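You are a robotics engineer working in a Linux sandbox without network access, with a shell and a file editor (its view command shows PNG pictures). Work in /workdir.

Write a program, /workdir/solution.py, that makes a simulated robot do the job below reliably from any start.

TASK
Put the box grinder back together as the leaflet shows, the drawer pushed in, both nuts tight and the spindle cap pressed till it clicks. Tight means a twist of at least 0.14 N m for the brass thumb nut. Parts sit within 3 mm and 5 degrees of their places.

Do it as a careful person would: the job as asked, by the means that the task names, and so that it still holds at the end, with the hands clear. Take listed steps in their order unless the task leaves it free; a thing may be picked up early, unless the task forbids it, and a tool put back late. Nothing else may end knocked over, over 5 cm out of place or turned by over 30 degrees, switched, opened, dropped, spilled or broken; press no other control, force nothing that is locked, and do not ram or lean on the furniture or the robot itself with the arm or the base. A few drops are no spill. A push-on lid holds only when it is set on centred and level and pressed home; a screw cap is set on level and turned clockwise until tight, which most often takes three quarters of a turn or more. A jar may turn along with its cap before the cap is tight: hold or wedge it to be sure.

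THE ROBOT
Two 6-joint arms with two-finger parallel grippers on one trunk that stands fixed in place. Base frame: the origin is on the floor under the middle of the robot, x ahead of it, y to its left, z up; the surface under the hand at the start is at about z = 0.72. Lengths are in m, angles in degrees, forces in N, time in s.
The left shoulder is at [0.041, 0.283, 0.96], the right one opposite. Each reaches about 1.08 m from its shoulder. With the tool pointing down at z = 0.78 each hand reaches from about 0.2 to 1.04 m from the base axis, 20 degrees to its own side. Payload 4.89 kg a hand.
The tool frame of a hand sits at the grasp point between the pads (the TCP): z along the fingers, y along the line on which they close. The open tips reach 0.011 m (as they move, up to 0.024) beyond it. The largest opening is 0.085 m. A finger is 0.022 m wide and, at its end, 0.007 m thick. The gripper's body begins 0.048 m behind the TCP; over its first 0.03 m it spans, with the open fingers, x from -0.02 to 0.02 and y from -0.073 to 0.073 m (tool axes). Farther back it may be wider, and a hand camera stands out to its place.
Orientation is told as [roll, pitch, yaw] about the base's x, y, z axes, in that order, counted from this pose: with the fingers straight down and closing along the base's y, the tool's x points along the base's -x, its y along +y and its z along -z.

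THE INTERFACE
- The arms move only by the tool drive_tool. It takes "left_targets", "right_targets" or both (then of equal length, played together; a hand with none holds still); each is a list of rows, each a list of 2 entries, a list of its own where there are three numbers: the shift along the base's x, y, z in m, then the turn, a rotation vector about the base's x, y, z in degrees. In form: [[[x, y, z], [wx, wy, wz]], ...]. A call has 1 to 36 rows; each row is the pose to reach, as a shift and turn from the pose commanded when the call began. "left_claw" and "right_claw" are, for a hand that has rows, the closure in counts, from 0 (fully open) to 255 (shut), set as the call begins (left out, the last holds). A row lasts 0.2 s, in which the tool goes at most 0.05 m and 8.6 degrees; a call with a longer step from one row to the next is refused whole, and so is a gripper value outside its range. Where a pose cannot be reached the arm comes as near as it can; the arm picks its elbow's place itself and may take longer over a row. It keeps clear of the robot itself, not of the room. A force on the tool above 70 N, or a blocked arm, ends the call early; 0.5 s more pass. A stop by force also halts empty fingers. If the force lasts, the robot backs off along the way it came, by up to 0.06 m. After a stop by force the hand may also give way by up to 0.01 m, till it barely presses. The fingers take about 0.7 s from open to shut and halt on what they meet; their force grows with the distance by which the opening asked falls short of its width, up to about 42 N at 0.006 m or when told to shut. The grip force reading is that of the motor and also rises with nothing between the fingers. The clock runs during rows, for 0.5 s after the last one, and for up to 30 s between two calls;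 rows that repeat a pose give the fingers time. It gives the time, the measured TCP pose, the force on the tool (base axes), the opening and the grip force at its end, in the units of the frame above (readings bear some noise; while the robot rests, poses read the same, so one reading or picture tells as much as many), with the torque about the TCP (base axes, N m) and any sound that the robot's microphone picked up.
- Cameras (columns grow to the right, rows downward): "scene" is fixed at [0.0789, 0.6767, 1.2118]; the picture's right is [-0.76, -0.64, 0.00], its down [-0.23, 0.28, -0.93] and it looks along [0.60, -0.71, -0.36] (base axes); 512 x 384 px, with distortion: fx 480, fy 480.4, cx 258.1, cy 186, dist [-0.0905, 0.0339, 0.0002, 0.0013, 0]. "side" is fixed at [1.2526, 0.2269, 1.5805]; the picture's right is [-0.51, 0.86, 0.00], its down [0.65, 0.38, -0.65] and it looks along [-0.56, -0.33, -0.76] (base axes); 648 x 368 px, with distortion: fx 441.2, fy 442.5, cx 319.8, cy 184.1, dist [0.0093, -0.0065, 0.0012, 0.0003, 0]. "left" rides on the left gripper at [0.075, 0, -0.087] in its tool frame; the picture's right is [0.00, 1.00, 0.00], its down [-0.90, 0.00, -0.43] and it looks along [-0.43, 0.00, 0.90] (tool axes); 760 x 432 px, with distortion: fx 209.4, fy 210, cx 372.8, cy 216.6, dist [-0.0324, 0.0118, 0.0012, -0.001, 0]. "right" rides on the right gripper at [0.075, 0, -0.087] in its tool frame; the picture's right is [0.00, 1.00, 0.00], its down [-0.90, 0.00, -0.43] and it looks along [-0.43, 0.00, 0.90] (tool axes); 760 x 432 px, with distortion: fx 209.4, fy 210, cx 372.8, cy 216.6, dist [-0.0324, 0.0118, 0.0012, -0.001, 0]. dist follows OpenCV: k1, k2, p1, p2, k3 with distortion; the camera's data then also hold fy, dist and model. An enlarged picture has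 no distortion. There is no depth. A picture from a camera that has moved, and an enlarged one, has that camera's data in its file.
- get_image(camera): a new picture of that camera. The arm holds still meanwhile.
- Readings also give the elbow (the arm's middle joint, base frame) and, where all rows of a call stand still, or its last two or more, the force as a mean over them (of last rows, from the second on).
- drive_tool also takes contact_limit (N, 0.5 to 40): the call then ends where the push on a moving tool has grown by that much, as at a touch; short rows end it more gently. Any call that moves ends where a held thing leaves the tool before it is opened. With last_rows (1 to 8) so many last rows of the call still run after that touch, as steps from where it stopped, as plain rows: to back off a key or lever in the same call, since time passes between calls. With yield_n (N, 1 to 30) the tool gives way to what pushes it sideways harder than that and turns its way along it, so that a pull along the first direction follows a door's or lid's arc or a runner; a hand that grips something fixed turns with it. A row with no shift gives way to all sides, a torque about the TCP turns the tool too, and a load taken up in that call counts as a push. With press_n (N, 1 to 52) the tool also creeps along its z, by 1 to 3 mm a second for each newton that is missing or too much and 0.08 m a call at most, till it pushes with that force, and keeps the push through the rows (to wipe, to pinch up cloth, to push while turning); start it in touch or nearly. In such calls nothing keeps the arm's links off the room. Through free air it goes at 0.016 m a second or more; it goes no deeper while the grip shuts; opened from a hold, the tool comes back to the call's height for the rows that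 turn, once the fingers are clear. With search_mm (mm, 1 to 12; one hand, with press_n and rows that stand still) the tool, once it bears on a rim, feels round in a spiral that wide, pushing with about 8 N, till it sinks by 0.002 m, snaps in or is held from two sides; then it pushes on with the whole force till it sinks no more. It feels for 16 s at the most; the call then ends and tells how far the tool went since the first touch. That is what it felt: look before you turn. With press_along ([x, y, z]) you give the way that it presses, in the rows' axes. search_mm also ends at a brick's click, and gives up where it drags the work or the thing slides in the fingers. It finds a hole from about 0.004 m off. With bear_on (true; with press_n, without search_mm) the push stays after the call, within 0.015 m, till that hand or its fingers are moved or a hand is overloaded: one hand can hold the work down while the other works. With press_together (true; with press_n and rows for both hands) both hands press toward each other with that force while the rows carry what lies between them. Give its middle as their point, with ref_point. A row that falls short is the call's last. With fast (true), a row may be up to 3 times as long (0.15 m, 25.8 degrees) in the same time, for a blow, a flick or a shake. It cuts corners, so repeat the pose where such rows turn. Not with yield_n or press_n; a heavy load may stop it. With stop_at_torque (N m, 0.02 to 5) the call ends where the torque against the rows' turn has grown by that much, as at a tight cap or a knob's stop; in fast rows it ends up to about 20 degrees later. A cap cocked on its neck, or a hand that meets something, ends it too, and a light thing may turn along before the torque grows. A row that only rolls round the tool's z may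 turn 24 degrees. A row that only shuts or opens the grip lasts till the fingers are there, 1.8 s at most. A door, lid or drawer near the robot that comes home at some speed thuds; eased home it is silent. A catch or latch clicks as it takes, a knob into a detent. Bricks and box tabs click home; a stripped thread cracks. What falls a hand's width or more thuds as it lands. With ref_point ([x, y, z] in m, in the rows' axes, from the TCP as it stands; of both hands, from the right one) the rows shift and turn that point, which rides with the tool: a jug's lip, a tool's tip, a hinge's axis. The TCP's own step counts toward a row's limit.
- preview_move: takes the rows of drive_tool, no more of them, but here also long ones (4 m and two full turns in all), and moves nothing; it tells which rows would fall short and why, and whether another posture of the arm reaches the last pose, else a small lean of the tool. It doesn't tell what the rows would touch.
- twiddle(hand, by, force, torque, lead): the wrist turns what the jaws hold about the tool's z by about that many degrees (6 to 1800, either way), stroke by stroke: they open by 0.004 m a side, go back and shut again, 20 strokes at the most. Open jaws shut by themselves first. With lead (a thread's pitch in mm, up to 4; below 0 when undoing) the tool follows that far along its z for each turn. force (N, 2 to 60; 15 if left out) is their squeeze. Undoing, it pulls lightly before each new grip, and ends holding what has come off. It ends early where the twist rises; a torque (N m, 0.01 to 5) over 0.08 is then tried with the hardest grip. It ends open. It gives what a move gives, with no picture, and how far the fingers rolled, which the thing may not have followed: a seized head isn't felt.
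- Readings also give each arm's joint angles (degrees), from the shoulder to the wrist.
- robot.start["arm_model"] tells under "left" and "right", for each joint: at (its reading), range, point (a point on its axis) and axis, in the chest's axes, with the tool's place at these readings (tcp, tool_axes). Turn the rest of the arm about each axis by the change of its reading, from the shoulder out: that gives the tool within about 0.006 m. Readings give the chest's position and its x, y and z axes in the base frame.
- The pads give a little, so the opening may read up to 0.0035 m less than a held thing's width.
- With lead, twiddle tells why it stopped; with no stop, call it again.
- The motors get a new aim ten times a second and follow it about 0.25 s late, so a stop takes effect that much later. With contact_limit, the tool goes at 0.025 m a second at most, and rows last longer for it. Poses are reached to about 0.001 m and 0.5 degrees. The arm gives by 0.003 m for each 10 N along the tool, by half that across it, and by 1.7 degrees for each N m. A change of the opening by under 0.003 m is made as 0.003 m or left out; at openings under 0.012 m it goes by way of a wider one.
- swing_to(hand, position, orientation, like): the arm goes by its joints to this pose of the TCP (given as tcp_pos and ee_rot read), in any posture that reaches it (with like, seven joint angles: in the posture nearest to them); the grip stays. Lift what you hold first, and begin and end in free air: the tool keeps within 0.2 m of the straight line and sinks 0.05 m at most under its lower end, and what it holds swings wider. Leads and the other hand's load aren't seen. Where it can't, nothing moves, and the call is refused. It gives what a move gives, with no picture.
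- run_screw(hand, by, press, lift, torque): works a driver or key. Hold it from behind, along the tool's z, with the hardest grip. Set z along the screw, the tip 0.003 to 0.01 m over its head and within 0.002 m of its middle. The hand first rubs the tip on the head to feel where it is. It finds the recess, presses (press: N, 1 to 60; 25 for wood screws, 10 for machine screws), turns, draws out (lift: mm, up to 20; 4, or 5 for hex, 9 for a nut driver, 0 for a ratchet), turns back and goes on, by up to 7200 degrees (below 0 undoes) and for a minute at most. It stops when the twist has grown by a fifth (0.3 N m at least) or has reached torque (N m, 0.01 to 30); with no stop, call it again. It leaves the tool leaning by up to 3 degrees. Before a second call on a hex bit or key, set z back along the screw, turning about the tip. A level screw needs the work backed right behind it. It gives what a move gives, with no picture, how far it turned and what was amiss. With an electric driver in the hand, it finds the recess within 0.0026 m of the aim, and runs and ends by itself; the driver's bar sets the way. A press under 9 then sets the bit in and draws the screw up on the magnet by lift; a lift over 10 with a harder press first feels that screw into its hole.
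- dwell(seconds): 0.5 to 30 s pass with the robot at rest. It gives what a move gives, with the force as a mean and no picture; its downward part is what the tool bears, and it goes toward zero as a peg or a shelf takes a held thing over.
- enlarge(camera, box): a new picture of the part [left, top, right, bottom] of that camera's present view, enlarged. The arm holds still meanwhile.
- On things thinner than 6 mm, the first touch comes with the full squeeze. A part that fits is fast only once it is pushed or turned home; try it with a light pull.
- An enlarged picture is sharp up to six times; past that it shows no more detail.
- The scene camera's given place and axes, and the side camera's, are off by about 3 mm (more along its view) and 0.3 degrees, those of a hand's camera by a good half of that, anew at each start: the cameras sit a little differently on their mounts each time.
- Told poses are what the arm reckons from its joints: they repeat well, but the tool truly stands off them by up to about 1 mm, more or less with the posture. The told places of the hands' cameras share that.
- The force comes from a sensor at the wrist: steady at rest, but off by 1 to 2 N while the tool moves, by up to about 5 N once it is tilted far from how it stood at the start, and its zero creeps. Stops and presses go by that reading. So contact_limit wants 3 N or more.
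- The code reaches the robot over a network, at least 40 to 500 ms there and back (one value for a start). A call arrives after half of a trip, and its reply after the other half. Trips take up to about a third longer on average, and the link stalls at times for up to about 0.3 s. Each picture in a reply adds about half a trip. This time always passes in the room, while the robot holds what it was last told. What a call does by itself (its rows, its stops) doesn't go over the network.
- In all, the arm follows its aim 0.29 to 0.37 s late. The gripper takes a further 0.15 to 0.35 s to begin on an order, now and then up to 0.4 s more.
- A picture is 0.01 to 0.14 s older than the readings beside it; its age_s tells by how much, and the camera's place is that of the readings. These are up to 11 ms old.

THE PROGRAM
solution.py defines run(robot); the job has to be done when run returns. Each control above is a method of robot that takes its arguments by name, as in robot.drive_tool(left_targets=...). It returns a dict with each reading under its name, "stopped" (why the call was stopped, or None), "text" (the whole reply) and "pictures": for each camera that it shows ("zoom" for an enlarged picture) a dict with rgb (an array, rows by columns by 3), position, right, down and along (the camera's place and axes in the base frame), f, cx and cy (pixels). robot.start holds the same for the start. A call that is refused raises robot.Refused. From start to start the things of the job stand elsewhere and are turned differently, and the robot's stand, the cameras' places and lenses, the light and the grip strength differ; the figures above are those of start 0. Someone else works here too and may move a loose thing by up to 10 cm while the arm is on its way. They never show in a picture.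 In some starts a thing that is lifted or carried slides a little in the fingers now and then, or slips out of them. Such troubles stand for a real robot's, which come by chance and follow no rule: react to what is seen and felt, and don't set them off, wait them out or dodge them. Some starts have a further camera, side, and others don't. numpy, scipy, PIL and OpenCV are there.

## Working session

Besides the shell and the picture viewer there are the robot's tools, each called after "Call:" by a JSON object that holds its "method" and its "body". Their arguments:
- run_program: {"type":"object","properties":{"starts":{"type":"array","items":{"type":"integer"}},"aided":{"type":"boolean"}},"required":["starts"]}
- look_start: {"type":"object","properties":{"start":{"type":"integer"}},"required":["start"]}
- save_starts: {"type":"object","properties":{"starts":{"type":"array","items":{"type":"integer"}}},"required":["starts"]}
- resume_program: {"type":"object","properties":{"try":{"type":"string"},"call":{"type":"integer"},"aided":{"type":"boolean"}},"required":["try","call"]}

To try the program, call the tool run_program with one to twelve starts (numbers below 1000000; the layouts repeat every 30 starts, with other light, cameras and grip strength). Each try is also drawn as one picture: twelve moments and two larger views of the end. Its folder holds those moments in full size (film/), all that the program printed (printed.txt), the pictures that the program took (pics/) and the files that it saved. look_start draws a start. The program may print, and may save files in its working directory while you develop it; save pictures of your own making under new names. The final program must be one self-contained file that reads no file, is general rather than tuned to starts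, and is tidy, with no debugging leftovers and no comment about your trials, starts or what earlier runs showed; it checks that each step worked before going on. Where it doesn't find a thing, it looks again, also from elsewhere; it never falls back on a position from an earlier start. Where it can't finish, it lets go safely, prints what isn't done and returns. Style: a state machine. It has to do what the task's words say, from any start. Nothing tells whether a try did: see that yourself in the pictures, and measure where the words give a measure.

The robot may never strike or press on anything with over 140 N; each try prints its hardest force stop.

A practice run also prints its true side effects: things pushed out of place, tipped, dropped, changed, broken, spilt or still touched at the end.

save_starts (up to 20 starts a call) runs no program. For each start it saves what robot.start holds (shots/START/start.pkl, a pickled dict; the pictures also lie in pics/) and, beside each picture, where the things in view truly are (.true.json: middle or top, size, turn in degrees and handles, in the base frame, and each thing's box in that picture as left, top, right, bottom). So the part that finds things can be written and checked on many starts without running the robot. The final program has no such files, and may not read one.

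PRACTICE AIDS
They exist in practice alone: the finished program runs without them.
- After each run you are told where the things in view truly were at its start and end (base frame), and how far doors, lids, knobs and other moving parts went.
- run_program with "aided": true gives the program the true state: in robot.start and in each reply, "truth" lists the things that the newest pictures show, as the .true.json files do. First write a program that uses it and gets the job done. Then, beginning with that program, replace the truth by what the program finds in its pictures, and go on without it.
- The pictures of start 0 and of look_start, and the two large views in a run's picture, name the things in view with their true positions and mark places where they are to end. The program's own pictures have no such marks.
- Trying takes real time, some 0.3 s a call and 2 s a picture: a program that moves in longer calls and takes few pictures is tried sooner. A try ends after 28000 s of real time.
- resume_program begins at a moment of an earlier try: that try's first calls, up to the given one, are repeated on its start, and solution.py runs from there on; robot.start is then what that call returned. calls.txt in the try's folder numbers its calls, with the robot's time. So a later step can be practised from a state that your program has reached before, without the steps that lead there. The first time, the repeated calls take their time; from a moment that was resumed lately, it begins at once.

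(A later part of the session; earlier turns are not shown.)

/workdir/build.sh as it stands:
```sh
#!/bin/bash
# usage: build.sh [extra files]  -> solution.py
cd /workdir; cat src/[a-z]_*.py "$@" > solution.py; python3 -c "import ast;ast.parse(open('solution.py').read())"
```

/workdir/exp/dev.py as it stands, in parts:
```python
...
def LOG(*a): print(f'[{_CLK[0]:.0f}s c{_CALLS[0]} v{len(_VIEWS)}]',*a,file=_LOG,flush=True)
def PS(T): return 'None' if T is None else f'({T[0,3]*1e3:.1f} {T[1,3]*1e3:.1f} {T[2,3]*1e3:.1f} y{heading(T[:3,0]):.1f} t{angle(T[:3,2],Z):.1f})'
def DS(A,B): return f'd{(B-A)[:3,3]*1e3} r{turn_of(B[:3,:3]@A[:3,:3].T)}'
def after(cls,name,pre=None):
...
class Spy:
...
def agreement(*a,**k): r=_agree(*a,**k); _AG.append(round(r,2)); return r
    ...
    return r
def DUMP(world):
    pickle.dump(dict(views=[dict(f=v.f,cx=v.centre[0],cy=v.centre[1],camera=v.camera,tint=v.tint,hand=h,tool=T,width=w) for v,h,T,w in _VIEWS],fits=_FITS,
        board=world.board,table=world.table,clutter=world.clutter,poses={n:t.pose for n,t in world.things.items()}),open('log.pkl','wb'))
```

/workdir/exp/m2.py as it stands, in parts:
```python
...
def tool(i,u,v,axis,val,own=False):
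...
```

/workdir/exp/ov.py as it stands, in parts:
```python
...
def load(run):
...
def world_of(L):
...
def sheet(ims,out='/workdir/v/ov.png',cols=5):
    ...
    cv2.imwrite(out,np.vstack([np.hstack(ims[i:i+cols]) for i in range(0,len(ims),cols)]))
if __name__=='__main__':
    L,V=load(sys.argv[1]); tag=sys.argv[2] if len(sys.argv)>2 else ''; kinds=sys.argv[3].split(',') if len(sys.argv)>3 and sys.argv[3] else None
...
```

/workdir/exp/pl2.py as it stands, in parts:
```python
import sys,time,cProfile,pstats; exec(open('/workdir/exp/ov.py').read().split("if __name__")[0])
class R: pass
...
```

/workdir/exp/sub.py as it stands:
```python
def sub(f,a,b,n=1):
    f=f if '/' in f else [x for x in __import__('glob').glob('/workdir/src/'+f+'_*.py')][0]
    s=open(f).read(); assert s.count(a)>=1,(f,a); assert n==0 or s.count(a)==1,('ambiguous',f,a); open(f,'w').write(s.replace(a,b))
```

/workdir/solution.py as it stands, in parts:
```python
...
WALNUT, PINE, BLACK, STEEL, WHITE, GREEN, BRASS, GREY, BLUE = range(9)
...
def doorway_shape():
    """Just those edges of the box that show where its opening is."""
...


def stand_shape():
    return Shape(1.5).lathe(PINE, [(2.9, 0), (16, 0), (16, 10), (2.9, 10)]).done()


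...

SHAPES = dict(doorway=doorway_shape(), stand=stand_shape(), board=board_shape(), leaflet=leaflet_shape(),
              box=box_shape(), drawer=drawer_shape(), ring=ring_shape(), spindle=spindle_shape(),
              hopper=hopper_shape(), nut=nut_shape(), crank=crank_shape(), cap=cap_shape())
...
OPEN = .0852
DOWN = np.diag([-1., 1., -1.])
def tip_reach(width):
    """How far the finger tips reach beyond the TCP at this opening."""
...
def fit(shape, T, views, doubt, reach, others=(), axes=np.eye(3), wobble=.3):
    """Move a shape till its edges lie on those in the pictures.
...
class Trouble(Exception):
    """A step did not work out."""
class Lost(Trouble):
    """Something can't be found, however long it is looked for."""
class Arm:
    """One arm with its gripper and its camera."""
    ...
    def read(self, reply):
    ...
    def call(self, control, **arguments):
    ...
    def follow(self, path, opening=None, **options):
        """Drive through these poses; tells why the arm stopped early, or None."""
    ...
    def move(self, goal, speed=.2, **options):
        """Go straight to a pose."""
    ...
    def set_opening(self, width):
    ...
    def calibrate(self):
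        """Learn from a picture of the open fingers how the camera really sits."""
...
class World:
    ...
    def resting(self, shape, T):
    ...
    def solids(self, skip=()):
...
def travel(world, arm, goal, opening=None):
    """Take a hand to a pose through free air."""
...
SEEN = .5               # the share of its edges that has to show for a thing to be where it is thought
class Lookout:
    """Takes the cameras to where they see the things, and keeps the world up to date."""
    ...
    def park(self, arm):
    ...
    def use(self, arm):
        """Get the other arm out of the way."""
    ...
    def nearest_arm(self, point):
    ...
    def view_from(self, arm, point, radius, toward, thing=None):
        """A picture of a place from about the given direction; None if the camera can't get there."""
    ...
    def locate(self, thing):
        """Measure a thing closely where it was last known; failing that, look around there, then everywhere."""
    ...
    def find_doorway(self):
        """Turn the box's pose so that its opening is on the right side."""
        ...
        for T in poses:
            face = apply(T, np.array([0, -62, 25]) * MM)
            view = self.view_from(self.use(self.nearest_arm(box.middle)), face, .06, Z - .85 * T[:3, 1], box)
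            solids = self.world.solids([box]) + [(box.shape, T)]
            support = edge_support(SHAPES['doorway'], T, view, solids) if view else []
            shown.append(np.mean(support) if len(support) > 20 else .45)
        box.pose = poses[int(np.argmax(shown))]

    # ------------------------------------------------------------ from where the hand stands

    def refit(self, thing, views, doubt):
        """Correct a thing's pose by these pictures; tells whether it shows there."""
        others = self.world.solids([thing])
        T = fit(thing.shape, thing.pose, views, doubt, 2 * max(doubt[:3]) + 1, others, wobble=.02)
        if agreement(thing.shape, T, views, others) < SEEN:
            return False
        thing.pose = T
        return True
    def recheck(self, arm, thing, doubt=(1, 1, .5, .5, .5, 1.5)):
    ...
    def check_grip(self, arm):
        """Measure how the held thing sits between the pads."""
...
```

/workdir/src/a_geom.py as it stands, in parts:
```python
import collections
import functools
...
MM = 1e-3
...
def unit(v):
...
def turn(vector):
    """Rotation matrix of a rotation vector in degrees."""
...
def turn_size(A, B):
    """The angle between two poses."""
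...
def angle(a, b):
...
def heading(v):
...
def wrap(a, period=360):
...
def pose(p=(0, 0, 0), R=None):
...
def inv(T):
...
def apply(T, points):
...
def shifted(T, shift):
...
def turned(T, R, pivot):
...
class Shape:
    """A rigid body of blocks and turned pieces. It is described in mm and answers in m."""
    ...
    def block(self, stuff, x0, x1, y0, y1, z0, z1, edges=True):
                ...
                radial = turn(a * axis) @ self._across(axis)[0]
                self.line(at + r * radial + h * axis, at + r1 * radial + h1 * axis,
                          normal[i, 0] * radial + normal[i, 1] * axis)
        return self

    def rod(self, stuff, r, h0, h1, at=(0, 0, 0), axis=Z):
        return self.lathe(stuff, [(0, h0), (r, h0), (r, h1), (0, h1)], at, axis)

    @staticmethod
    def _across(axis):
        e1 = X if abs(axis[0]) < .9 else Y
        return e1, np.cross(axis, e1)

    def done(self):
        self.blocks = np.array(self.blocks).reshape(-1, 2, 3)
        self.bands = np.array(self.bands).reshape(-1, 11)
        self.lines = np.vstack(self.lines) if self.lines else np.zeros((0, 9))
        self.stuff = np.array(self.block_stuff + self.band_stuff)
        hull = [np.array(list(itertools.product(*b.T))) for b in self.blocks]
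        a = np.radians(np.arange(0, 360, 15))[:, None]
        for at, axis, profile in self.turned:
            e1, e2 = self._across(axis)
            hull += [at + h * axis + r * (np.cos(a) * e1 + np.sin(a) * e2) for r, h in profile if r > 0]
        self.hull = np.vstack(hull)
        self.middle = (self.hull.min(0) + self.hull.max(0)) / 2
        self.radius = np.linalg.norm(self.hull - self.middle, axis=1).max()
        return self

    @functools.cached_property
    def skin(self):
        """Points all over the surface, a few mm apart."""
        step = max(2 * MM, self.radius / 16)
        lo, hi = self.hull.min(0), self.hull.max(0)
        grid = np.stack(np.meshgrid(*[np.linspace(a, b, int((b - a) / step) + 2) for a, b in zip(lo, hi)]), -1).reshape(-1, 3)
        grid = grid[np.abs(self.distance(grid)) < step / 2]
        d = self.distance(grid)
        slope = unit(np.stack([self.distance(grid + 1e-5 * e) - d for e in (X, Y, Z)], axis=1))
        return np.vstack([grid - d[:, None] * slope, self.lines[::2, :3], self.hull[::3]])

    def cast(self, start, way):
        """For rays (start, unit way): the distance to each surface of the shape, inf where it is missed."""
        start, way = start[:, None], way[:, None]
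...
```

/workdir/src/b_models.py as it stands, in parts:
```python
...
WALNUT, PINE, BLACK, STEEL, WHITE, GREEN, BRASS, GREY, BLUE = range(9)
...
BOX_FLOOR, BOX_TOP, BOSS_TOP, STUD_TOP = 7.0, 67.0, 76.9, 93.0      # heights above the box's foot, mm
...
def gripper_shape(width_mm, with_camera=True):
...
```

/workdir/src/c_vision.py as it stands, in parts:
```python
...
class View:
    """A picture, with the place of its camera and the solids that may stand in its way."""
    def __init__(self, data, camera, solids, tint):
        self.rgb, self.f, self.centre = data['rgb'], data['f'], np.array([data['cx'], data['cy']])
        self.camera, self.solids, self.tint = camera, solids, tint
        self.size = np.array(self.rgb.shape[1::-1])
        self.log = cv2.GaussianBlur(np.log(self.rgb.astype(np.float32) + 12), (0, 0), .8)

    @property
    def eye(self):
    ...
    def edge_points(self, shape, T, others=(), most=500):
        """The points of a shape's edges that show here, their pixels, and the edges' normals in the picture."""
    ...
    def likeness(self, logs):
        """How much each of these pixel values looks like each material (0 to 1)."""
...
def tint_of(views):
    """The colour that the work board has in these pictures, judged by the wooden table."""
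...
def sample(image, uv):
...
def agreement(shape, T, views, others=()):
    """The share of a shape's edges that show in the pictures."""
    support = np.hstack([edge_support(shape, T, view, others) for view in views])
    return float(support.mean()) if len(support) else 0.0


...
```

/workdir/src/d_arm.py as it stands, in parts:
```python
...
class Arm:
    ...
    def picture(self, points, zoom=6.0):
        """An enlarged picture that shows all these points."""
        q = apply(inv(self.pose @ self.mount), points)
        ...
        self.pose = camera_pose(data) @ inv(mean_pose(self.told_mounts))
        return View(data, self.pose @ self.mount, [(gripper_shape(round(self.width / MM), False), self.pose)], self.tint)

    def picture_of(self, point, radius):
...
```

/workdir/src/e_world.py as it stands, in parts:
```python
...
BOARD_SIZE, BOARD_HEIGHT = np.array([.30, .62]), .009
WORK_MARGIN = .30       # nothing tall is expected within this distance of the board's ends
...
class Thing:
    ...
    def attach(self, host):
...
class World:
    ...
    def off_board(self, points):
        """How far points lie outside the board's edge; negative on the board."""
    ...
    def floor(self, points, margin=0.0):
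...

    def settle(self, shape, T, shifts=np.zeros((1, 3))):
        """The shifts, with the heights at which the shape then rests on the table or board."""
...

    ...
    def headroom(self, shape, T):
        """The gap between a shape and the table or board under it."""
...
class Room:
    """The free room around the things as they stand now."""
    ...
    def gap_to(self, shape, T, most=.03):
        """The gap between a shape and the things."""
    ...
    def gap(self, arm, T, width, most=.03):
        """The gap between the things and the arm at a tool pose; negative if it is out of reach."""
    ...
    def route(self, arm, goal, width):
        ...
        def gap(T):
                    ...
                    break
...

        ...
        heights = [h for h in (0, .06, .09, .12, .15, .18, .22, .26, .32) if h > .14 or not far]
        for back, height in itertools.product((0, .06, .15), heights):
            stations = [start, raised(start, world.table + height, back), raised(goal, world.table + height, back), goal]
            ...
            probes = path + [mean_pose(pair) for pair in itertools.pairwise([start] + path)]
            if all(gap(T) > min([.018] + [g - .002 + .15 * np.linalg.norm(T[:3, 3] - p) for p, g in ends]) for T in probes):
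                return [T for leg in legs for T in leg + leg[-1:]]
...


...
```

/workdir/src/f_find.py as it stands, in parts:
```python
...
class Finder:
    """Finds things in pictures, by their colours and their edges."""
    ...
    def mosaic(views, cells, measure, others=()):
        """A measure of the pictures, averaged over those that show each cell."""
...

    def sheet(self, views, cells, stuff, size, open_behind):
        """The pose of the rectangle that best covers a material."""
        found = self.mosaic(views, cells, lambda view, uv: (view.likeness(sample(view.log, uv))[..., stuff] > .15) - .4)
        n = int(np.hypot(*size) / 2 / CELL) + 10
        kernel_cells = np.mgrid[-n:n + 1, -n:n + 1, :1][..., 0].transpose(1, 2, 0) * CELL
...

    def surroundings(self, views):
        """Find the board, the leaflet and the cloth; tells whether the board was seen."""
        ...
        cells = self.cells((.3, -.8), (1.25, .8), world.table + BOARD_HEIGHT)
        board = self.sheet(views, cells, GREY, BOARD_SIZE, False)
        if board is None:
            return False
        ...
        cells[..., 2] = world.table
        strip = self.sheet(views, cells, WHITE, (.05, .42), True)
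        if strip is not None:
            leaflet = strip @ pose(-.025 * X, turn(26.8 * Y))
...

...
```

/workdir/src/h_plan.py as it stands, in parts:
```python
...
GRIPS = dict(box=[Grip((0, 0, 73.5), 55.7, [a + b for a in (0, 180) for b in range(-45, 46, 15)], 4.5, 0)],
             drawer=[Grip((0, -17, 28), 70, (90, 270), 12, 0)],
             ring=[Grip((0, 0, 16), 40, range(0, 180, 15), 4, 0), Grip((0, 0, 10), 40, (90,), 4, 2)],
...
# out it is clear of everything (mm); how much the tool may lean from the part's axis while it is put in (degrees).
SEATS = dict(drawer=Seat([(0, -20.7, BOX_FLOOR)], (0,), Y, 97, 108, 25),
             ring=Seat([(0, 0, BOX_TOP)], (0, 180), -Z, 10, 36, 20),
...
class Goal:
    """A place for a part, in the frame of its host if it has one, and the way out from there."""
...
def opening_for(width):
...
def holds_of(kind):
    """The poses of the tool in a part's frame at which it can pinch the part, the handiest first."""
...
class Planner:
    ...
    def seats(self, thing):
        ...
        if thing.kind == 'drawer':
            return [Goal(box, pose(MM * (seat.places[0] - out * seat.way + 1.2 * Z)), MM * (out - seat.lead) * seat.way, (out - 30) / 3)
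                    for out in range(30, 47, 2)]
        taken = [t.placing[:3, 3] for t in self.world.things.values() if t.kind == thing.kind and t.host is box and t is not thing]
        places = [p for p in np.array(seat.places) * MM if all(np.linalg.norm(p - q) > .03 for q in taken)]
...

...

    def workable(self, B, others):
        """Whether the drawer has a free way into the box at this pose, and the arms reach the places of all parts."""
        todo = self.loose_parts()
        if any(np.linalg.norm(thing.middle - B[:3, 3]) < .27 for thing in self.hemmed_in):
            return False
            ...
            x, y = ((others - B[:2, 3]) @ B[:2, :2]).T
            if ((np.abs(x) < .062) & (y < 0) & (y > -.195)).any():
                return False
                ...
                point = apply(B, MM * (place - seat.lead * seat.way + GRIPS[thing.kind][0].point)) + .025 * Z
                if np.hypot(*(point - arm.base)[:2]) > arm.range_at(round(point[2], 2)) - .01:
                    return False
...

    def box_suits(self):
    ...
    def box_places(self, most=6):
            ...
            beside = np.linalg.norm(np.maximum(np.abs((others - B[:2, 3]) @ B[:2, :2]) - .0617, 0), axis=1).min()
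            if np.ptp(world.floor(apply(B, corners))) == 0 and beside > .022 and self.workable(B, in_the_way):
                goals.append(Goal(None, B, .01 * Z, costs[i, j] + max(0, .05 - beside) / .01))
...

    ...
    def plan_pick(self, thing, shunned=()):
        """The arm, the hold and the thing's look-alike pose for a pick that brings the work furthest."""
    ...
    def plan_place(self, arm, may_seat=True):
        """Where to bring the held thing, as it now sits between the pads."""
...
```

```bash
cd /workdir && python3 - <<'EOF'
exec(open('/workdir/exp/sub.py').read())
sub('h','drawer=[Grip((0, -17, 28), 70, (90, 270), 12, 0)]','drawer=[Grip((0, -18, 32), 70, (90, 270), 7, 0)]')
sub('h','''(out - 30) / 3)
                    for out in range(30, 47, 2)]''','''(out - 36) / 3)
                    for out in range(36, 47, 2)]''')
sub('h','''        taken = [t.placing''','''        if thing.kind in ('crank', 'cap'):
            spindle = self.world['spindle'].placing
            place = [*apply(spindle, .075 * Z)[:2], seat.places[0][2] * MM]
            return [Goal(box, pose(place, turn((wrap(heading(spindle[:3, 0]), 90) + yaw) * Z)), seat.lead * MM * Z, abs(yaw) * (thing.kind == 'crank'))
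                    for yaw in seat.yaws]
        taken = [t.placing''')
sub('b','''def stand_shape():''','''def square_shape():
    """The top of the spindle, with its square."""
    return Shape(.5).block(STEEL, -2.82, 2.82, -2.82, 2.82, 62, 77).rod(STEEL, 2.35, 77, 86.5).done()


def stand_shape():''')
sub('b','SHAPES = dict(doorway=doorway_shape(), ','SHAPES = dict(doorway=doorway_shape(), square=square_shape(), ')
sub('g','''    # ------------------------------------------------------------ from where the hand stands
''','''    def find_square(self, arm):
        """Measure where the spindle's top stands in the box, and how its square is turned."""
        box, spindle, shape = self.world['box'], self.world['spindle'], SHAPES['square']
        point, views = apply(spindle.pose, shape.middle), []
        side = np.cross(Z, unit((point - arm.base) * [1, 1, 0]))
        for k in (1, -1):
            view = self.view_from(arm, point, .016, Z + .5 * k * side, spindle)
            if view and self.recheck(arm, box):
                views.append(view)
        found, others = [], self.world.solids([spindle])
        for yaw in range(0, 90, 10):
            T = fit(shape, spindle.pose @ pose(R=turn(yaw * Z)), views, (1, 1, .5, .3, .3, 6), 1.5, others, wobble=.1)
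            found.append((agreement(shape, T, views, others), T))
        share, T = max(found, key=first)
        if share < SEEN:
            raise Trouble("the spindle's square does not show")
        spindle.pose = T

    # ------------------------------------------------------------ from where the hand stands
''')
EOF
cat > src/i_job.py <<'EOF'


# ---------------------------------------------------------------- the job

ORDER = ('drawer', 'ring', 'spindle', 'hopper', 'first nut', 'second nut', 'crank', 'cap')
MOST_TROUBLES = 6       # with any one part
PITCH = 1.0             # of the studs' thread, mm
NUT_TORQUE = .25
State = enum.Enum('State', 'SURVEY CHOOSE PICK CARRY SET_DOWN INSERT FASTEN VERIFY RECOVER GIVE_UP FINISH END')


class Job:
    def __init__(self, robot):
        self.robot, self.world = robot, World()
        self.arms = [Arm(robot, 'left'), Arm(robot, 'right')]
        self.lookout = Lookout(robot, self.world, self.arms)
        self.planner = Planner(self.world, self.arms)
        self.box = self.world['box']
        self.arm = self.thing = self.goal = None
        self.troubles = collections.Counter()
        self.shunned = []       # holds that did not work with the present part

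    def run(self):
        state = State.SURVEY
        while state is not State.END:
            try:
                state = getattr(self, state.name.lower())()
            except (Trouble, self.robot.Refused) as trouble:
                print(f'{state.name.lower()}: {trouble}')
                self.troubles[self.thing] += 1
                if state in (State.GIVE_UP, State.FINISH):
                    state = State.FINISH if state is State.GIVE_UP else State.END
                else:
                    hopeless = isinstance(trouble, Lost) or self.troubles[self.thing] > MOST_TROUBLES
                    state = State.GIVE_UP if hopeless else State.RECOVER

    # ------------------------------------------------------------ states

    def survey(self):
        for arm in self.arms:
            arm.calibrate()
        for _ in range(3):
            missing = self.lookout.survey()
            if not missing:
                break
        else:
            raise Lost('not found: ' + ', '.join(missing))
        self.lookout.locate(self.box)
        self.lookout.find_doorway()
        return State.CHOOSE

    def choose(self):
        thing = next((self.world[name] for name in ORDER if not self.world[name].done), None)
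        if thing is None:
            return State.FINISH
        if thing is not self.thing:
            self.thing, self.shunned = thing, []
        if thing.host is self.box:
            return State.FASTEN
        if thing.kind == 'crank':
            self.lookout.find_square(self.lookout.use(self.lookout.nearest_arm(thing.middle)))
        if self.world['hopper'].host is None and not self.planner.box_suits():
            self.thing = self.box
        else:
            self.lookout.locate(thing)
        return State.PICK

    def pick(self):
        thing = self.thing
        arm, i, thing.pose = self.planner.plan_pick(thing, self.shunned)
        self.arm, hold = self.lookout.use(arm), holds_of(thing.kind)[i]
        travel(self.world, arm, thing.pose @ hold.tool @ pose(-APPROACH * Z), opening_for(hold.width))
        if not self.lookout.recheck(arm, thing):
            raise Trouble(f'the {thing.name} is no longer where it was')
        self.shunned.append((arm, i))
        grasp = thing.pose @ hold.tool
        if arm.move(grasp @ pose(-.025 * Z)) or arm.move(grasp, contact_limit=6):
            raise Trouble(f'the fingers met something on the way to the {thing.name}')
        miss = apply(inv(grasp), arm.pose[:3, 3]) * [1, 0, 1]
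        arm.set_opening(0)
        if abs(arm.width - hold.width + .0015) > .003:
            raise Trouble(f'the fingers did not close on the {thing.name}')
        self.shunned.pop()
        arm.held, thing.host, thing.placing = thing, arm, shifted(inv(hold.tool), -miss)
        self.go(shifted(arm.pose, (.01 if thing is self.box else LIFT) * Z), speed=.05)
        self.lookout.check_grip(arm)
        return State.CARRY

    def carry(self):
        self.goal = self.planner.plan_place(self.arm)
        travel(self.world, self.arm, self.tool_for(self.goal.pose(1)))
        return State.INSERT if self.goal.host else State.SET_DOWN

    def set_down(self):
        arm, thing = self.arm, self.thing
        self.lookout.check_grip(arm)
        self.go(self.tool_for(shifted(self.goal.pose(), .004 * Z)), speed=.05)
        arm.move(self.tool_for(shifted(self.goal.pose(), -.0005 * Z)), speed=.005, contact_limit=3)
        self.let_go(None)
        thing.pose = self.world.resting(thing.shape, thing.pose)
        self.back_off()
        if thing is self.box and not self.lookout.recheck(arm, thing):
            raise Trouble('the box does not stand where it was set down')
        return State.CHOOSE

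    def insert(self):
        arm, thing, goal, seat = self.arm, self.thing, self.goal, SEATS[self.thing.kind]
        if not self.lookout.recheck(arm, self.box):
            raise Trouble('the box is no longer where it was')
        self.lookout.check_grip(arm)
        way = self.box.pose[:3, :3] @ seat.way
        before = goal.pose(1) if thing.kind == 'drawer' else shifted(goal.pose(), -(seat.entry + 4) * MM * way)
        self.go(self.tool_for(before), speed=.05)
        self.lookout.check_grip(arm)
        self.steer(before)
        end = shifted(goal.pose(), (thing.kind != 'drawer') * .5 * MM * way)
        arm.move(self.tool_for(end), speed=.02 if thing.kind == 'drawer' else .007, contact_limit=4)
        short = (goal.pose() - thing.pose)[:3, 3] @ way
        LOG('short', thing.name, round(short / MM, 2), DS(goal.pose(), thing.pose), arm.force)
        if thing.kind == 'nut':
            return State.FASTEN
        if short > (4 if thing.kind == 'cap' else 1.2) * MM:
            self.hold_still(press_n=8, search_mm=3, press_along=way.tolist())
            short = (goal.pose() - thing.pose)[:3, 3] @ way
            LOG('short', thing.name, round(short / MM, 2), DS(goal.pose(), thing.pose), arm.force)
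        if short > (4 if thing.kind == 'cap' else 1.2) * MM:
            raise Trouble(f'the {thing.name} does not go in')
        if thing.kind == 'crank':
            self.go(self.tool_for(self.box.pose @ pose(goal.placing[:3, 3] + .0005 * Z)))
        self.let_go(self.box)
        self.back_off()
        return State.FASTEN

    def fasten(self):
        arm, thing = self.arm, self.thing
        if thing.kind == 'drawer':
            self.push_drawer()
        elif thing.kind == 'nut':
            self.tighten_nut()
        elif thing.kind == 'cap':
            self.press_cap()
        return State.VERIFY

    def verify(self):
        arm, thing, seat = self.arm, self.thing, SEATS[self.thing.kind]
        if not self.lookout.recheck(arm, self.box) or not self.lookout.recheck(arm, thing):
            raise Trouble(f'the {thing.name} does not show in its place')
        LOG('placed', thing.name, PS(thing.placing))
        thing.done = True
        return State.CHOOSE

    def recover(self):
        return State.GIVE_UP

    def give_up(self):
        return State.FINISH

    def finish(self):
        undone = [name for name in ORDER if not self.world[name].done]
        print('not done: ' + ', '.join(undone) if undone else 'the grinder is together')
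        for arm in self.arms:
            self.lookout.park(arm)
        return State.END

    # ------------------------------------------------------------ fastening

    def push_drawer(self):
        arm, drawer, seat = self.arm, self.thing, SEATS['drawer']
        R = min((self.box.pose[:3, :3] @ turn(yaw * Z) @ DOWN for yaw in (90, 270)), key=lambda R: turn_size(R, arm.pose))

        def tool_at(out):
            return pose(apply(self.box.pose, MM * (seat.places[0] + np.array([0, -57.8 - 11 - out, 16])) + tip_reach(0) * Z), R)
        travel(self.world, arm, shifted(tool_at(60), .05 * Z), 0)
        self.go(tool_at(60), speed=.05)
        self.go(tool_at(5), contact_limit=5)
        arm.move(tool_at(-1), speed=.005, contact_limit=3)
        LOG('pushed', DS(tool_at(0), arm.pose), arm.force)
        drawer.placing = pose(np.array(seat.places[0]) * MM)
        self.go(tool_at(10))
        self.go(shifted(tool_at(10), .07 * Z))
        arm.set_opening(OPEN)

    def tighten_nut(self):
        arm, nut = self.arm, self.thing
        for _ in range(5):
            arm.call('twiddle', hand=arm.name, by=1080, force=20, torque=NUT_TORQUE, lead=PITCH)
            LOG('nut', PS(inv(self.box.pose) @ nut.pose), arm.width, arm.force)
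            if 'twist' in arm.reply['text']:
                break
        self.let_go(self.box)
        nut.placing = self.goal.placing
        self.back_off()

    def press_cap(self):
        arm, cap = self.arm, self.thing
        top = pose(apply(cap.pose, .0162 * Z) + tip_reach(0) * Z, arm.pose[:3, :3])
        arm.set_opening(0)
        self.go(shifted(top, .003 * Z), speed=.05)
        self.hold_still(15, press_n=48)
        LOG('pressed', DS(top, arm.pose), arm.force)
        cap.placing = self.goal.placing
        self.back_off()
        arm.set_opening(OPEN)

    # ------------------------------------------------------------ small moves

    def tool_for(self, T):
        """The tool pose that has the held thing at T."""
        return T @ inv(self.arm.held.placing)

    def go(self, T, **options):
        stopped = self.arm.move(T, **options)
        if stopped:
            raise Trouble(f'the {self.arm.name} arm was stopped: {stopped}')

    def hold_still(self, rows=2, **options):
        return self.arm.follow([self.arm.pose] * rows, **options)

    def steer(self, T):
        """Bring the held thing exactly to a pose."""
        for _ in range(3):
            LOG('steer', DS(T, self.arm.held.pose))
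            if np.linalg.norm((T - self.arm.held.pose)[:3, 3]) < .3 * MM and turn_size(T, self.arm.held.pose) < .4:
                break
            self.go(self.tool_for(T))

    def let_go(self, host):
        arm = self.arm
        arm.held.attach(host)
        arm.held = None
        arm.set_opening(opening_for(arm.width))

    def back_off(self):
        self.go(self.arm.pose @ pose(-APPROACH * Z), speed=.08)


def run(robot):
    Job(robot).run()
EOF
sed -i 's/^import collections/import collections\nimport enum/' src/a_geom.py
cat > exp/t_job.py <<'EOF'
for _s in State:
    if _s is not State.END:
        def _w(name):
            old=getattr(Job,name)
            def new(self):
                LOG('##',name,self.thing.name if self.thing else '')
                try: return old(self)
                except Exception as e: LOG('!! ',type(e).__name__,e); raise
            setattr(Job,name,new)
        _w(_s.name.lower())
@after(Planner,'plan_pick')
def _(P,r,p,thing,*a): h=holds_of(thing.kind)[r[1]]; LOG('  pick',r[0].name,r[1],f'c{h.cost:.1f} lean {angle(h.tool[:3,2],-Z):.0f} tilt {angle((r[2]@h.tool)[:3,2],-Z):.0f}',PS(r[2]))
@after(Planner,'plan_place')
def _(P,g,p,arm,*a,**k): LOG('  place','seat' if g.host else 'rest',PS(g.placing),f'c{g.cost:.1f}')
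def run(robot):
    job=Job(Spy(robot))
    try: job.run()
    except Exception: LOG(traceback.format_exc()); raise
    finally: DUMP(job.world); LOG('real',round(_t.time()-_T0))
EOF
python3 - <<'EOF'
exec(open('/workdir/exp/sub.py').read())
sub('/workdir/exp/dev.py',"def DUMP(world):","""@after(Lookout,'find_square')
def _(L,r,p,arm):
    s=L.world['spindle']; LOG('  square',_AG[-9:],PS(s.placing)); _FITS.append(('square','square',s.pose.copy(),[v[0].id for v in _VIEWS[-4::2]],[]))
def DUMP(world):""")
EOF
./build.sh exp/dev.py exp/t_job.py; python3 -m pyflakes solution.py 2>/dev/null | head
```

```text
(no output)
```

Call:
{"method": "run_program", "body": {"starts": [31,33]}}

```text
start 31: the program ran to its end; ended at 114 s after 53 calls; force stops 0; side effects: grinder drawer is still touched; picture: runs/014_start31/film.png
truly, at the start (base frame, m): grinder box middle [0.732, -0.114, 0.775], turned 172.0 degrees; grounds drawer middle [0.662, 0.035, 0.75], turned -11.0 degrees; burr ring middle [0.698, 0.229, 0.739], turned 70.0 degrees; burr spindle middle [0.908, -0.205, 0.772], turned 37.0 degrees; grinder hopper middle [0.883, 0.209, 0.751], turned -1.0 degrees; grinder crank middle [0.796, -0.339, 0.744], turned 147.0 degrees; brass thumb nut middle [0.757, -0.232, 0.736], turned 124.0 degrees; brass thumb nut middle [0.727, -0.292, 0.736], turned 176.0 degrees; spindle cap middle [0.877, -0.337, 0.737], turned 86.0 degrees; blue shorts middle [0.926, 0.433, 0.752], its own corners (two of the hem, then the upper outer ends) [[0.913, 0.387, 0.721], [1.039, 0.399, 0.721], [1.044, 0.507, 0.726], [0.913, 0.533, 0.723]], the middle of its top edge [1.003, 0.458, 0.721], 18% lying open; sandwich press switch middle [0.72, -0.759,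 0.928], turned to -7.0 degrees (shut -7.0, open 7.0)
truly, at the end (base frame, m): grinder box middle [0.732, -0.114, 0.775], turned 172.0 degrees; grounds drawer middle [0.517, 0.4, 1.031], turned -90.0 degrees; burr ring middle [0.698, 0.229, 0.739], turned 70.0 degrees; burr spindle middle [0.908, -0.205, 0.772], turned 37.0 degrees; grinder hopper middle [0.883, 0.209, 0.751], turned -1.0 degrees; grinder crank middle [0.796, -0.339, 0.744], turned 147.0 degrees; brass thumb nut middle [0.757, -0.232, 0.736], turned 124.0 degrees; brass thumb nut middle [0.727, -0.292, 0.736], turned 176.0 degrees; spindle cap middle [0.877, -0.337, 0.737], turned 86.0 degrees; sandwich press switch middle [0.72, -0.759, 0.928], turned to -7.0 degrees (shut -7.0, open 7.0)
truly, parts that move: sandwich press switch turns from -7 (shut) to 7 (open) degrees: -7 at the start, -7 to -7 on the way, -7 at the end; kitchen scale tare button slides from 0 (shut) to 2 (open) mm: -0 at the start, -0 to -0 on the way, -0 at the end
insert: the box is no longer where it was
not done: drawer, ring, spindle, hopper, first nut, second nut, crank, cap

start 33: the program ran to its end; ended at 140 s after 77 calls; force stops 0; side effects: grinder drawer is still touched; picture: runs/014_start33/film.png
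truly, at the start (base frame, m): grinder box middle [0.689, -0.013, 0.775], turned 77.0 degrees; grounds drawer middle [0.606, -0.146, 0.749], turned -91.0 degrees; burr ring middle [0.611, 0.133, 0.737], turned 45.0 degrees; burr spindle middle [0.944, 0.024, 0.764], turned 5.0 degrees; grinder hopper middle [0.825, 0.275, 0.751], turned 0.0 degrees; grinder crank middle [0.906, -0.185, 0.744], turned -112.0 degrees; brass thumb nut middle [0.72, -0.337, 0.727], turned 77.0 degrees; brass thumb nut middle [0.807, -0.323, 0.727], turned -179.0 degrees; spindle cap middle [0.864, -0.271, 0.737], turned 142.0 degrees
truly, at the end (base frame, m): grinder box middle [0.71, 0.002, 0.775], turned 93.0 degrees; grounds drawer middle [0.516, -0.4, 1.031], turned -91.0 degrees; burr ring middle [0.611, 0.133, 0.737], turned 45.0 degrees; burr spindle middle [0.944, 0.024, 0.764], turned 5.0 degrees; grinder hopper middle [0.825, 0.275, 0.751], turned 0.0 degrees; grinder crank middle [0.906, -0.185, 0.744], turned -112.0 degrees; brass thumb nut middle [0.72, -0.337, 0.727], turned 77.0 degrees; brass thumb nut middle [0.807, -0.323, 0.727], turned -179.0 degrees; spindle cap middle [0.864, -0.271, 0.737], turned 142.0 degrees; sandwich press switch middle [0.67, -0.709, 0.928], turned to -7.0 degrees (shut -7.0, open 7.0)
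truly, parts that move: sandwich press switch turns from -7 (shut) to 7 (open) degrees: -7 at the start, -7 to -7 on the way, -7 at the end; kitchen scale tare button slides from 0 (shut) to 2 (open) mm: -0 at the start, -0 to -0 on the way, -0 at the end; sandwich press plate turns from 0 (shut) to 100 (open) degrees: -0 at the start, -0 to -0 on the way, -0 at the end
carry: the right arm finds no free way
not done: drawer, ring, spindle, hopper, first nut, second nut, crank, cap
```

```bash
cd /workdir; ls runs | tail -3; for s in 31 33; do echo == $s; grep -v "cand " runs/014_start$s/log.txt | cut -c1-200; done; python3 exp/ov.py 014_start31 refit "" 500
```

```text
013_start55
014_start31
014_start33
== 31
[0s c0 v0] ## survey 
[15s c20 v14]   board (817.9 -33.1 729.7 y-0.7 t0.0) leaflet (1038.6 733.2 720.7 y-45.0 t26.8) 1266
[52s c25 v16]   search crank 1.24 (826.9 -358.5 728.6 y147.2 t0.3)
[69s c29 v18]   search spindle 1.02 (908.8 -205.1 728.7 y-3.5 t0.1)
[75s c33 v20]   search box 1.04 (732.7 -113.6 729.4 y171.7 t0.1)
[78s c35 v21]   doorway 88 0.58
[82s c37 v22]   doorway 88 0.12
[82s c37 v22] ## choose 
[90s c42 v24]   search drawer 0.82 (666.2 36.3 727.1 y-11.2 t9.2)
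[90s c42 v24] ## pick drawer
[90s c42 v24]   pick left 0 c0.0 lean 0 tilt 9 (666.2 36.3 727.1 y-11.2 t9.2)
[95s c44 v25]   refit drawer True 0.81 d[-0.06  0.59 -0.31] r[0.24 0.13 0.12]
[102s c49 v26]   grip drawer [0.81, 0.81] d[-0.26 -0.09 -0.1 ] r[ 0.08 -0.44  0.19] w70.7
[102s c49 v26] ## carry drawer
[102s c49 v26]   place seat (0.0 -56.7 8.2 y0.0 t0.0) c0.0
[110s c51 v26] ## insert drawer
[110s c52 v27]   refit box False 0.0 d[0. 0. 0.] r[0. 0. 0.]
[110s c52 v27] !!  Trouble the box is no longer where it was
[110s c52 v27] ## recover drawer
[110s c52 v27] ## give_up drawer
[110s c52 v27] ## finish drawer
[114s c53 v27] real 277
== 33
[0s c0 v0] ## survey 
[14s c20 v14]   board (765.3 31.6 728.0 y0.0 t0.0) leaflet (951.9 -361.5 719.0 y-0.0 t26.8) 1288
[60s c26 v16]   search spindle 1.05 (944.9 24.1 718.9 y6.0 t0.2)
[70s c31 v18]   search box 1.00 (690.3 -12.7 729.5 y77.5 t0.2)
[73s c33 v19]   doorway 59 0.76
[76s c35 v20]   doorway 88 0.01
[76s c35 v20] ## choose 
[76s c35 v20] ## pick box
[76s c35 v20]   pick right 0 c0.0 lean 0 tilt 0 (690.3 -12.8 729.6 y77.5 t0.1)
[79s c37 v21]   refit box True 0.95 d[-0.05 -0.25  0.64] r[ 0.05 -0.06  0.01]
[86s c42 v22]   grip box [0.93, 0.93] d[ 0.19  0.01 -0.05] r[-0.01 -0.09  0.09] w56.0
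[86s c42 v22] ## carry box
[86s c42 v22]   place rest (710.3 1.6 728.0 y92.5 t0.0) c0.9
[88s c43 v22] ## set_down box
[88s c44 v23]   grip box [0.93, 0.93] d[-0.08 -0.   -0.05] r[-0.   -0.08  0.  ] w56.0
[91s c46 v23]     drive_tool {'contact_limit': 3} | right joints allow a turn about the tool's z of: [200.0, -150.0] / stopped in row 5 (right hand): the force on the tool changed by as much as was as
[94s c49 v24]   refit box True 0.92 d[0.74 0.29 1.5 ] r[ 0.17 -0.19  0.03]
[94s c49 v24] ## choose box
[94s c49 v24] ## pick box
[94s c49 v24]   pick left 13 c0.0 lean 0 tilt 0 (710.5 2.7 729.6 y92.8 t0.2)
[102s c52 v25]   refit box True 0.94 d[-1.24 -0.31 -0.05] r[-0.09  0.08 -0.  ]
[108s c57 v26]   grip box [0.9, 0.9] d[ 0.05 -0.22  0.09] r[0.1  0.02 0.16] w56.0
[108s c57 v26] ## carry box
[108s c57 v26]   place rest (710.3 1.6 728.0 y92.9 t0.0) c0.3
[110s c58 v26] ## set_down box
[110s c59 v27]   grip box [0.91, 0.9] d[-0.01 -0.11  0.06] r[0.05 0.01 0.04] w56.0
[114s c61 v27]     drive_tool {'contact_limit': 3} | left joints allow a turn about the tool's z of: [150.0, -190.0] / stopped in row 6 (left hand): the force on the tool changed by as much as was ask
[117s c64 v28]   refit box True 0.93 d[ 0.01 -0.01  0.62] r[-0.07 -0.15  0.07]
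[117s c64 v28] ## choose box
[125s c69 v30]   search drawer 1.01 (613.2 -145.5 728.0 y-90.8 t11.2)
[125s c69 v30] ## pick drawer
[125s c69 v30]   pick right 0 c0.0 lean 0 tilt 11 (613.2 -145.5 728.0 y-90.8 t11.2)
[129s c71 v31]   refit drawer True 0.83 d[-0.1  -0.29  0.4 ] r[ 0.05 -0.21  0.04]
[136s c76 v32]   grip drawer [0.74, 0.74] d[-0.66 -0.02 -0.15] r[-0.05 -0.91  0.22] w70.9
[136s c76 v32] ## carry drawer
[136s c76 v32]   place seat (0.0 -56.7 8.2 y0.0 t0.0) c0.0
[136s c76 v32] !!  Trouble the right arm finds no free way
[136s c76 v32] ## recover drawer
[136s c76 v32] ## give_up drawer
[136s c76 v32] ## finish drawer
[140s c77 v32] real 310
2
```

View /workdir/v/ov.png

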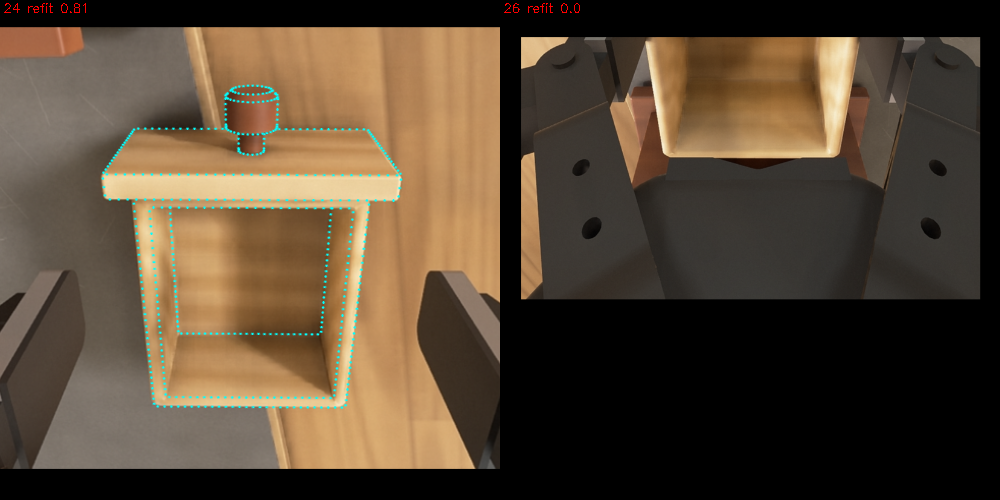

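```bash
cd /workdir && cat > exp/o3.py <<'EOF'
import sys; runs=sys.argv[1:]; exec(open('/workdir/exp/ov.py').read().split("if __name__")[0])
ims=[]
for run in runs:
    L,V=load(run); W=world_of(L); F=Finder(W); vs=[V[i] for i in range(2,14)]
    tint={h:tint_of([v for v in vs if v.l['hand']==h]) for h in('left','right')}
    for v in vs: v.tint=tint[v.l['hand']]
    cells=F.cells((.3,-.8),(1.25,.8),W.table)
    rgb=np.stack([F.mosaic(vs,cells,lambda v,uv:sample(v.rgb,uv)[...,c].astype(np.float32)) for c in(2,1,0)],-1).astype(np.uint8)
    wh=F.mosaic(vs,cells,lambda view,uv:(view.likeness(sample(view.log,uv))[...,WHITE]>.15)-.4)
    for im in (rgb,np.repeat(((wh+.4)*255).clip(0,255).astype(np.uint8)[...,None],3,2)): ims.append(np.ascontiguousarray(im[::-1,::-1]))
sheet(ims,cols=min(4,len(ims)))
EOF
python3 exp/o3.py 014_start31 014_start33; grep -h "leaflet" tab.txt | awk '{print $2,$3,$8}' | tr '\n' ' '
```

```text
[0.995, -0.35, -90.0 [0.995, -0.3, -90.0 [1.047, -0.452, -89.0 
```

View /workdir/v/ov.png

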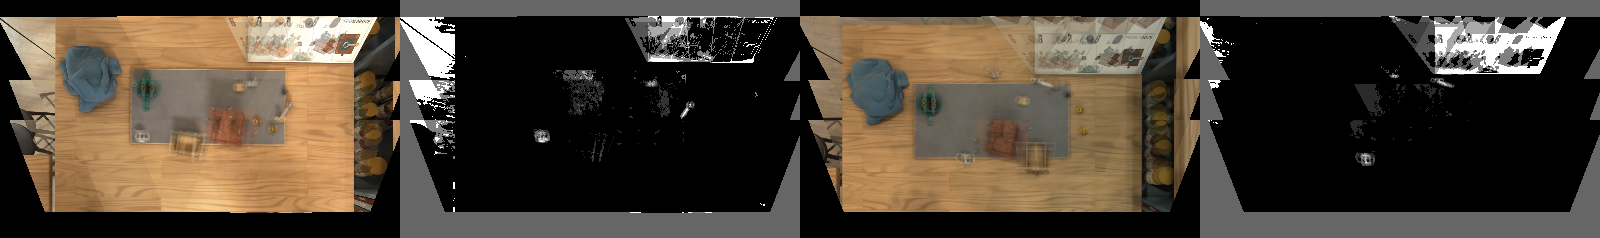

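```bash
cd /workdir && python3 - <<'EOF'
exec(open('/workdir/exp/sub.py').read())
sub('f','''    def sheet(self, views, cells, stuff, size, open_behind):
        """The pose of the rectangle that best covers a material."""
        found = self.mosaic(views, cells, lambda view, uv: (view.likeness(sample(view.log, uv))[..., stuff] > .15) - .4)
''','''    @staticmethod
    def sheet(cells, found, size, open_behind):
        """The pose of the rectangle that best covers the cells where something was found."""
''')
sub('f','''        board = self.sheet(views, cells, GREY, BOARD_SIZE, False)
''','''        grey = self.mosaic(views, cells, lambda view, uv: (view.likeness(sample(view.log, uv))[..., GREY] > .15) - .4)
        board = self.sheet(cells, grey, BOARD_SIZE, False)
''')
sub('f','''        strip = self.sheet(views, cells, WHITE, (.05, .42), True)
''','''        pale = self.mosaic(views, cells, lambda view, uv: (sample(view.log, uv)[..., 2] > view.tint[2] - view.tint[1] + .3) - .4)
        strip = self.sheet(cells, np.where(world.off_board(cells) < WORK_MARGIN, pale, -.4), (.05, .42), True)
''')
sub('c','''        self.log = cv2.GaussianBlur(np.log(self.rgb.astype(np.float32) + 12), (0, 0), .8)

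''','''
    @functools.cached_property
    def log(self):
        return cv2.GaussianBlur(np.log(self.rgb.astype(np.float32) + 12), (0, 0), .8)

''')
sub('d','''        return View(data, self.pose @ self.mount, [(gripper_shape(round(self.width / MM), False), self.pose)], self.tint)
''','''        return self.view(data, self.pose)

    def view(self, data, T):
        return View(data, T @ self.mount, [(gripper_shape(round(self.width / MM), False), T)], self.tint)
''')
sub('e','''        for back, height in itertools.product((0, .06, .15), heights):''','''        for wanted, back, height in itertools.product((.018, .008), (0, .06, .15), heights):''')
sub('e','min([.018] + [g','min([wanted] + [g')
sub('g','''    def find_square(self, arm):''','''    def sight_box(self, arm, R):
        """Measure the box with the tool turned to R, from where most of it shows past the held thing."""
        box, outlooks = self.world['box'], []
        top, room = apply(box.pose, BOX_TOP * MM * Z), Room(self.world, [arm.held])
        for height, along, across in itertools.product((.17, .21, .26), np.arange(-.08, .2, .02), (0, -.05, .05)):
            eye = top + height * Z + (along * R[:, 0] + across * R[:, 1]) * [1, 1, 0]
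            T = pose(eye - R @ arm.mount[:3, 3], R)
            held = (arm.held.shape, T @ arm.held.placing)
            if min(room.gap(arm, T, arm.width), room.gap_to(*held), self.world.headroom(*held)) > .02:
                shown = arm.view(arm.lens, T).edge_points(box.shape, box.pose, self.world.solids([box, arm.held]) + [held], 200)[0]
                outlooks.append((len(shown) / np.sqrt(np.linalg.norm(eye - top)), T))
        for _, T in sorted(outlooks, key=first, reverse=True)[:2]:
            travel(self.world, arm, T)
            if self.recheck(arm, box):
                return True
        return False

    def find_square(self, arm):''')
sub('h','Seat([(0, -20.7, BOX_FLOOR)], (0,), Y, 97, 108, 25)','Seat([(0, -20.7, BOX_FLOOR)], (0,), Y, 97, 116, 25)')
sub('h','''    def workable(self, B, others):
        """Whether the drawer has a free way into the box at this pose, and the arms reach the places of all parts."""''','''    def workable(self, B, others, spare=0.0):
        """Whether the drawer has a free way into the box at this pose, and the arms reach the places of all parts."""''')
sub('h','< .27 for thing','< .27 + spare for thing')
sub('h','((np.abs(x) < .062) & (y < 0) & (y > -.195)).any()','((np.abs(x) < .062 + spare) & (y < 0) & (y > -.205 - spare)).any()')
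sub('h','round(point[2], 2)) - .01:','round(point[2], 2)) - .01 - spare:')
sub('h','self.workable(B, in_the_way)','self.workable(B, in_the_way, .012)')
sub('i','''        self.goal = self.planner.plan_place(self.arm)
''','''        self.goal = self.planner.plan_place(self.arm)
        if self.goal.host and not self.lookout.sight_box(self.arm, self.tool_for(self.goal.pose())[:3, :3]):
            raise Trouble('the box is no longer where it was')
''')
sub('i','''        if not self.lookout.recheck(arm, self.box):
            raise Trouble('the box is no longer where it was')
        self.lookout.check_grip(arm)
        way''','''        self.lookout.recheck(arm, self.box, (.4, .4, .3, .15, .15, .3))
        self.lookout.check_grip(arm)
        way''')
sub('i','shifted(self.goal.pose(), -.0005 * Z)','shifted(self.goal.pose(), -.002 * Z)')
sub('i','''        self.lookout.find_doorway()
''','''        self.lookout.find_doorway()
        self.world.level_by(self.box.pose[:3, 3])
''')
sub('e','''    def settle(self''','''    def level_by(self, point):
        """Correct the heights of the board and the table by a point that is known to lie on them."""
        rise = np.clip(point[2] - self.floor(point, .06), -.003, .003)
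        self.table, self.board = self.table + rise, shifted(self.board, rise * Z)

    def settle(self''')
sub('c','''    return float(support.mean()) if len(support) else 0.0''','''    return float(support.mean()) if len(support) > 25 else 0.0''')
EOF
cat > exp/o4.py <<'EOF'
import sys; runs=sys.argv[1:]; exec(open('/workdir/exp/ov.py').read().split("if __name__")[0])
for run in runs:
    L,V=load(run); W=World(); F=Finder(W); vs=[V[i] for i in range(2,14)]
    tint={h:tint_of([v for v in vs if v.l['hand']==h]) for h in('left','right')}
    for v in vs: v.tint=tint[v.l['hand']]
    F.surroundings(vs); T=W['leaflet'].pose; print(run,W.board[:3,3]*1e3,None if T is None else (T[:3,3]*1e3,round(heading(T[:3,0]),1)),L['poses']['leaflet'][:3,3]*1e3)
EOF
python3 exp/o4.py 014_start31 014_start33 013_start30 013_start35 013_start49 013_start55 012_start34; ./build.sh exp/dev.py exp/t_job.py
```

```text
014_start31 [817.9  -33.13 729.73] (array([1000.26, -412.47,  720.73]), -0.8) [1038.58  733.24  720.73]
014_start33 [765.3   31.65 727.96] (array([1034.82, -363.22,  718.96]), 5.0) [ 951.88 -361.47  718.96]
013_start30 [713.82  30.63 728.84] (array([ 897.85, -360.63,  719.84]), 0.1) [ 897.85 -360.63  719.84]
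013_start35 [806.77  82.26 729.59] (array([1005.4 , -306.07,  720.59]), -0.5) [1005.42 -306.08  720.59]
013_start49 [764.79  31.31 728.67] (array([ 937.87, -362.12,  719.66]), -2.0) [ 939.5  -315.2   719.67]
013_start55 [819.14 -68.28 727.36] (array([1003.89, -455.41,  718.36]), -0.1) [1003.89 -455.41  718.36]
012_start34 [813.45 -70.09 729.3 ] (array([ 996.68, -469.23,  720.3 ]), 3.2) [ 996.68 -469.23  720.3 ]
```

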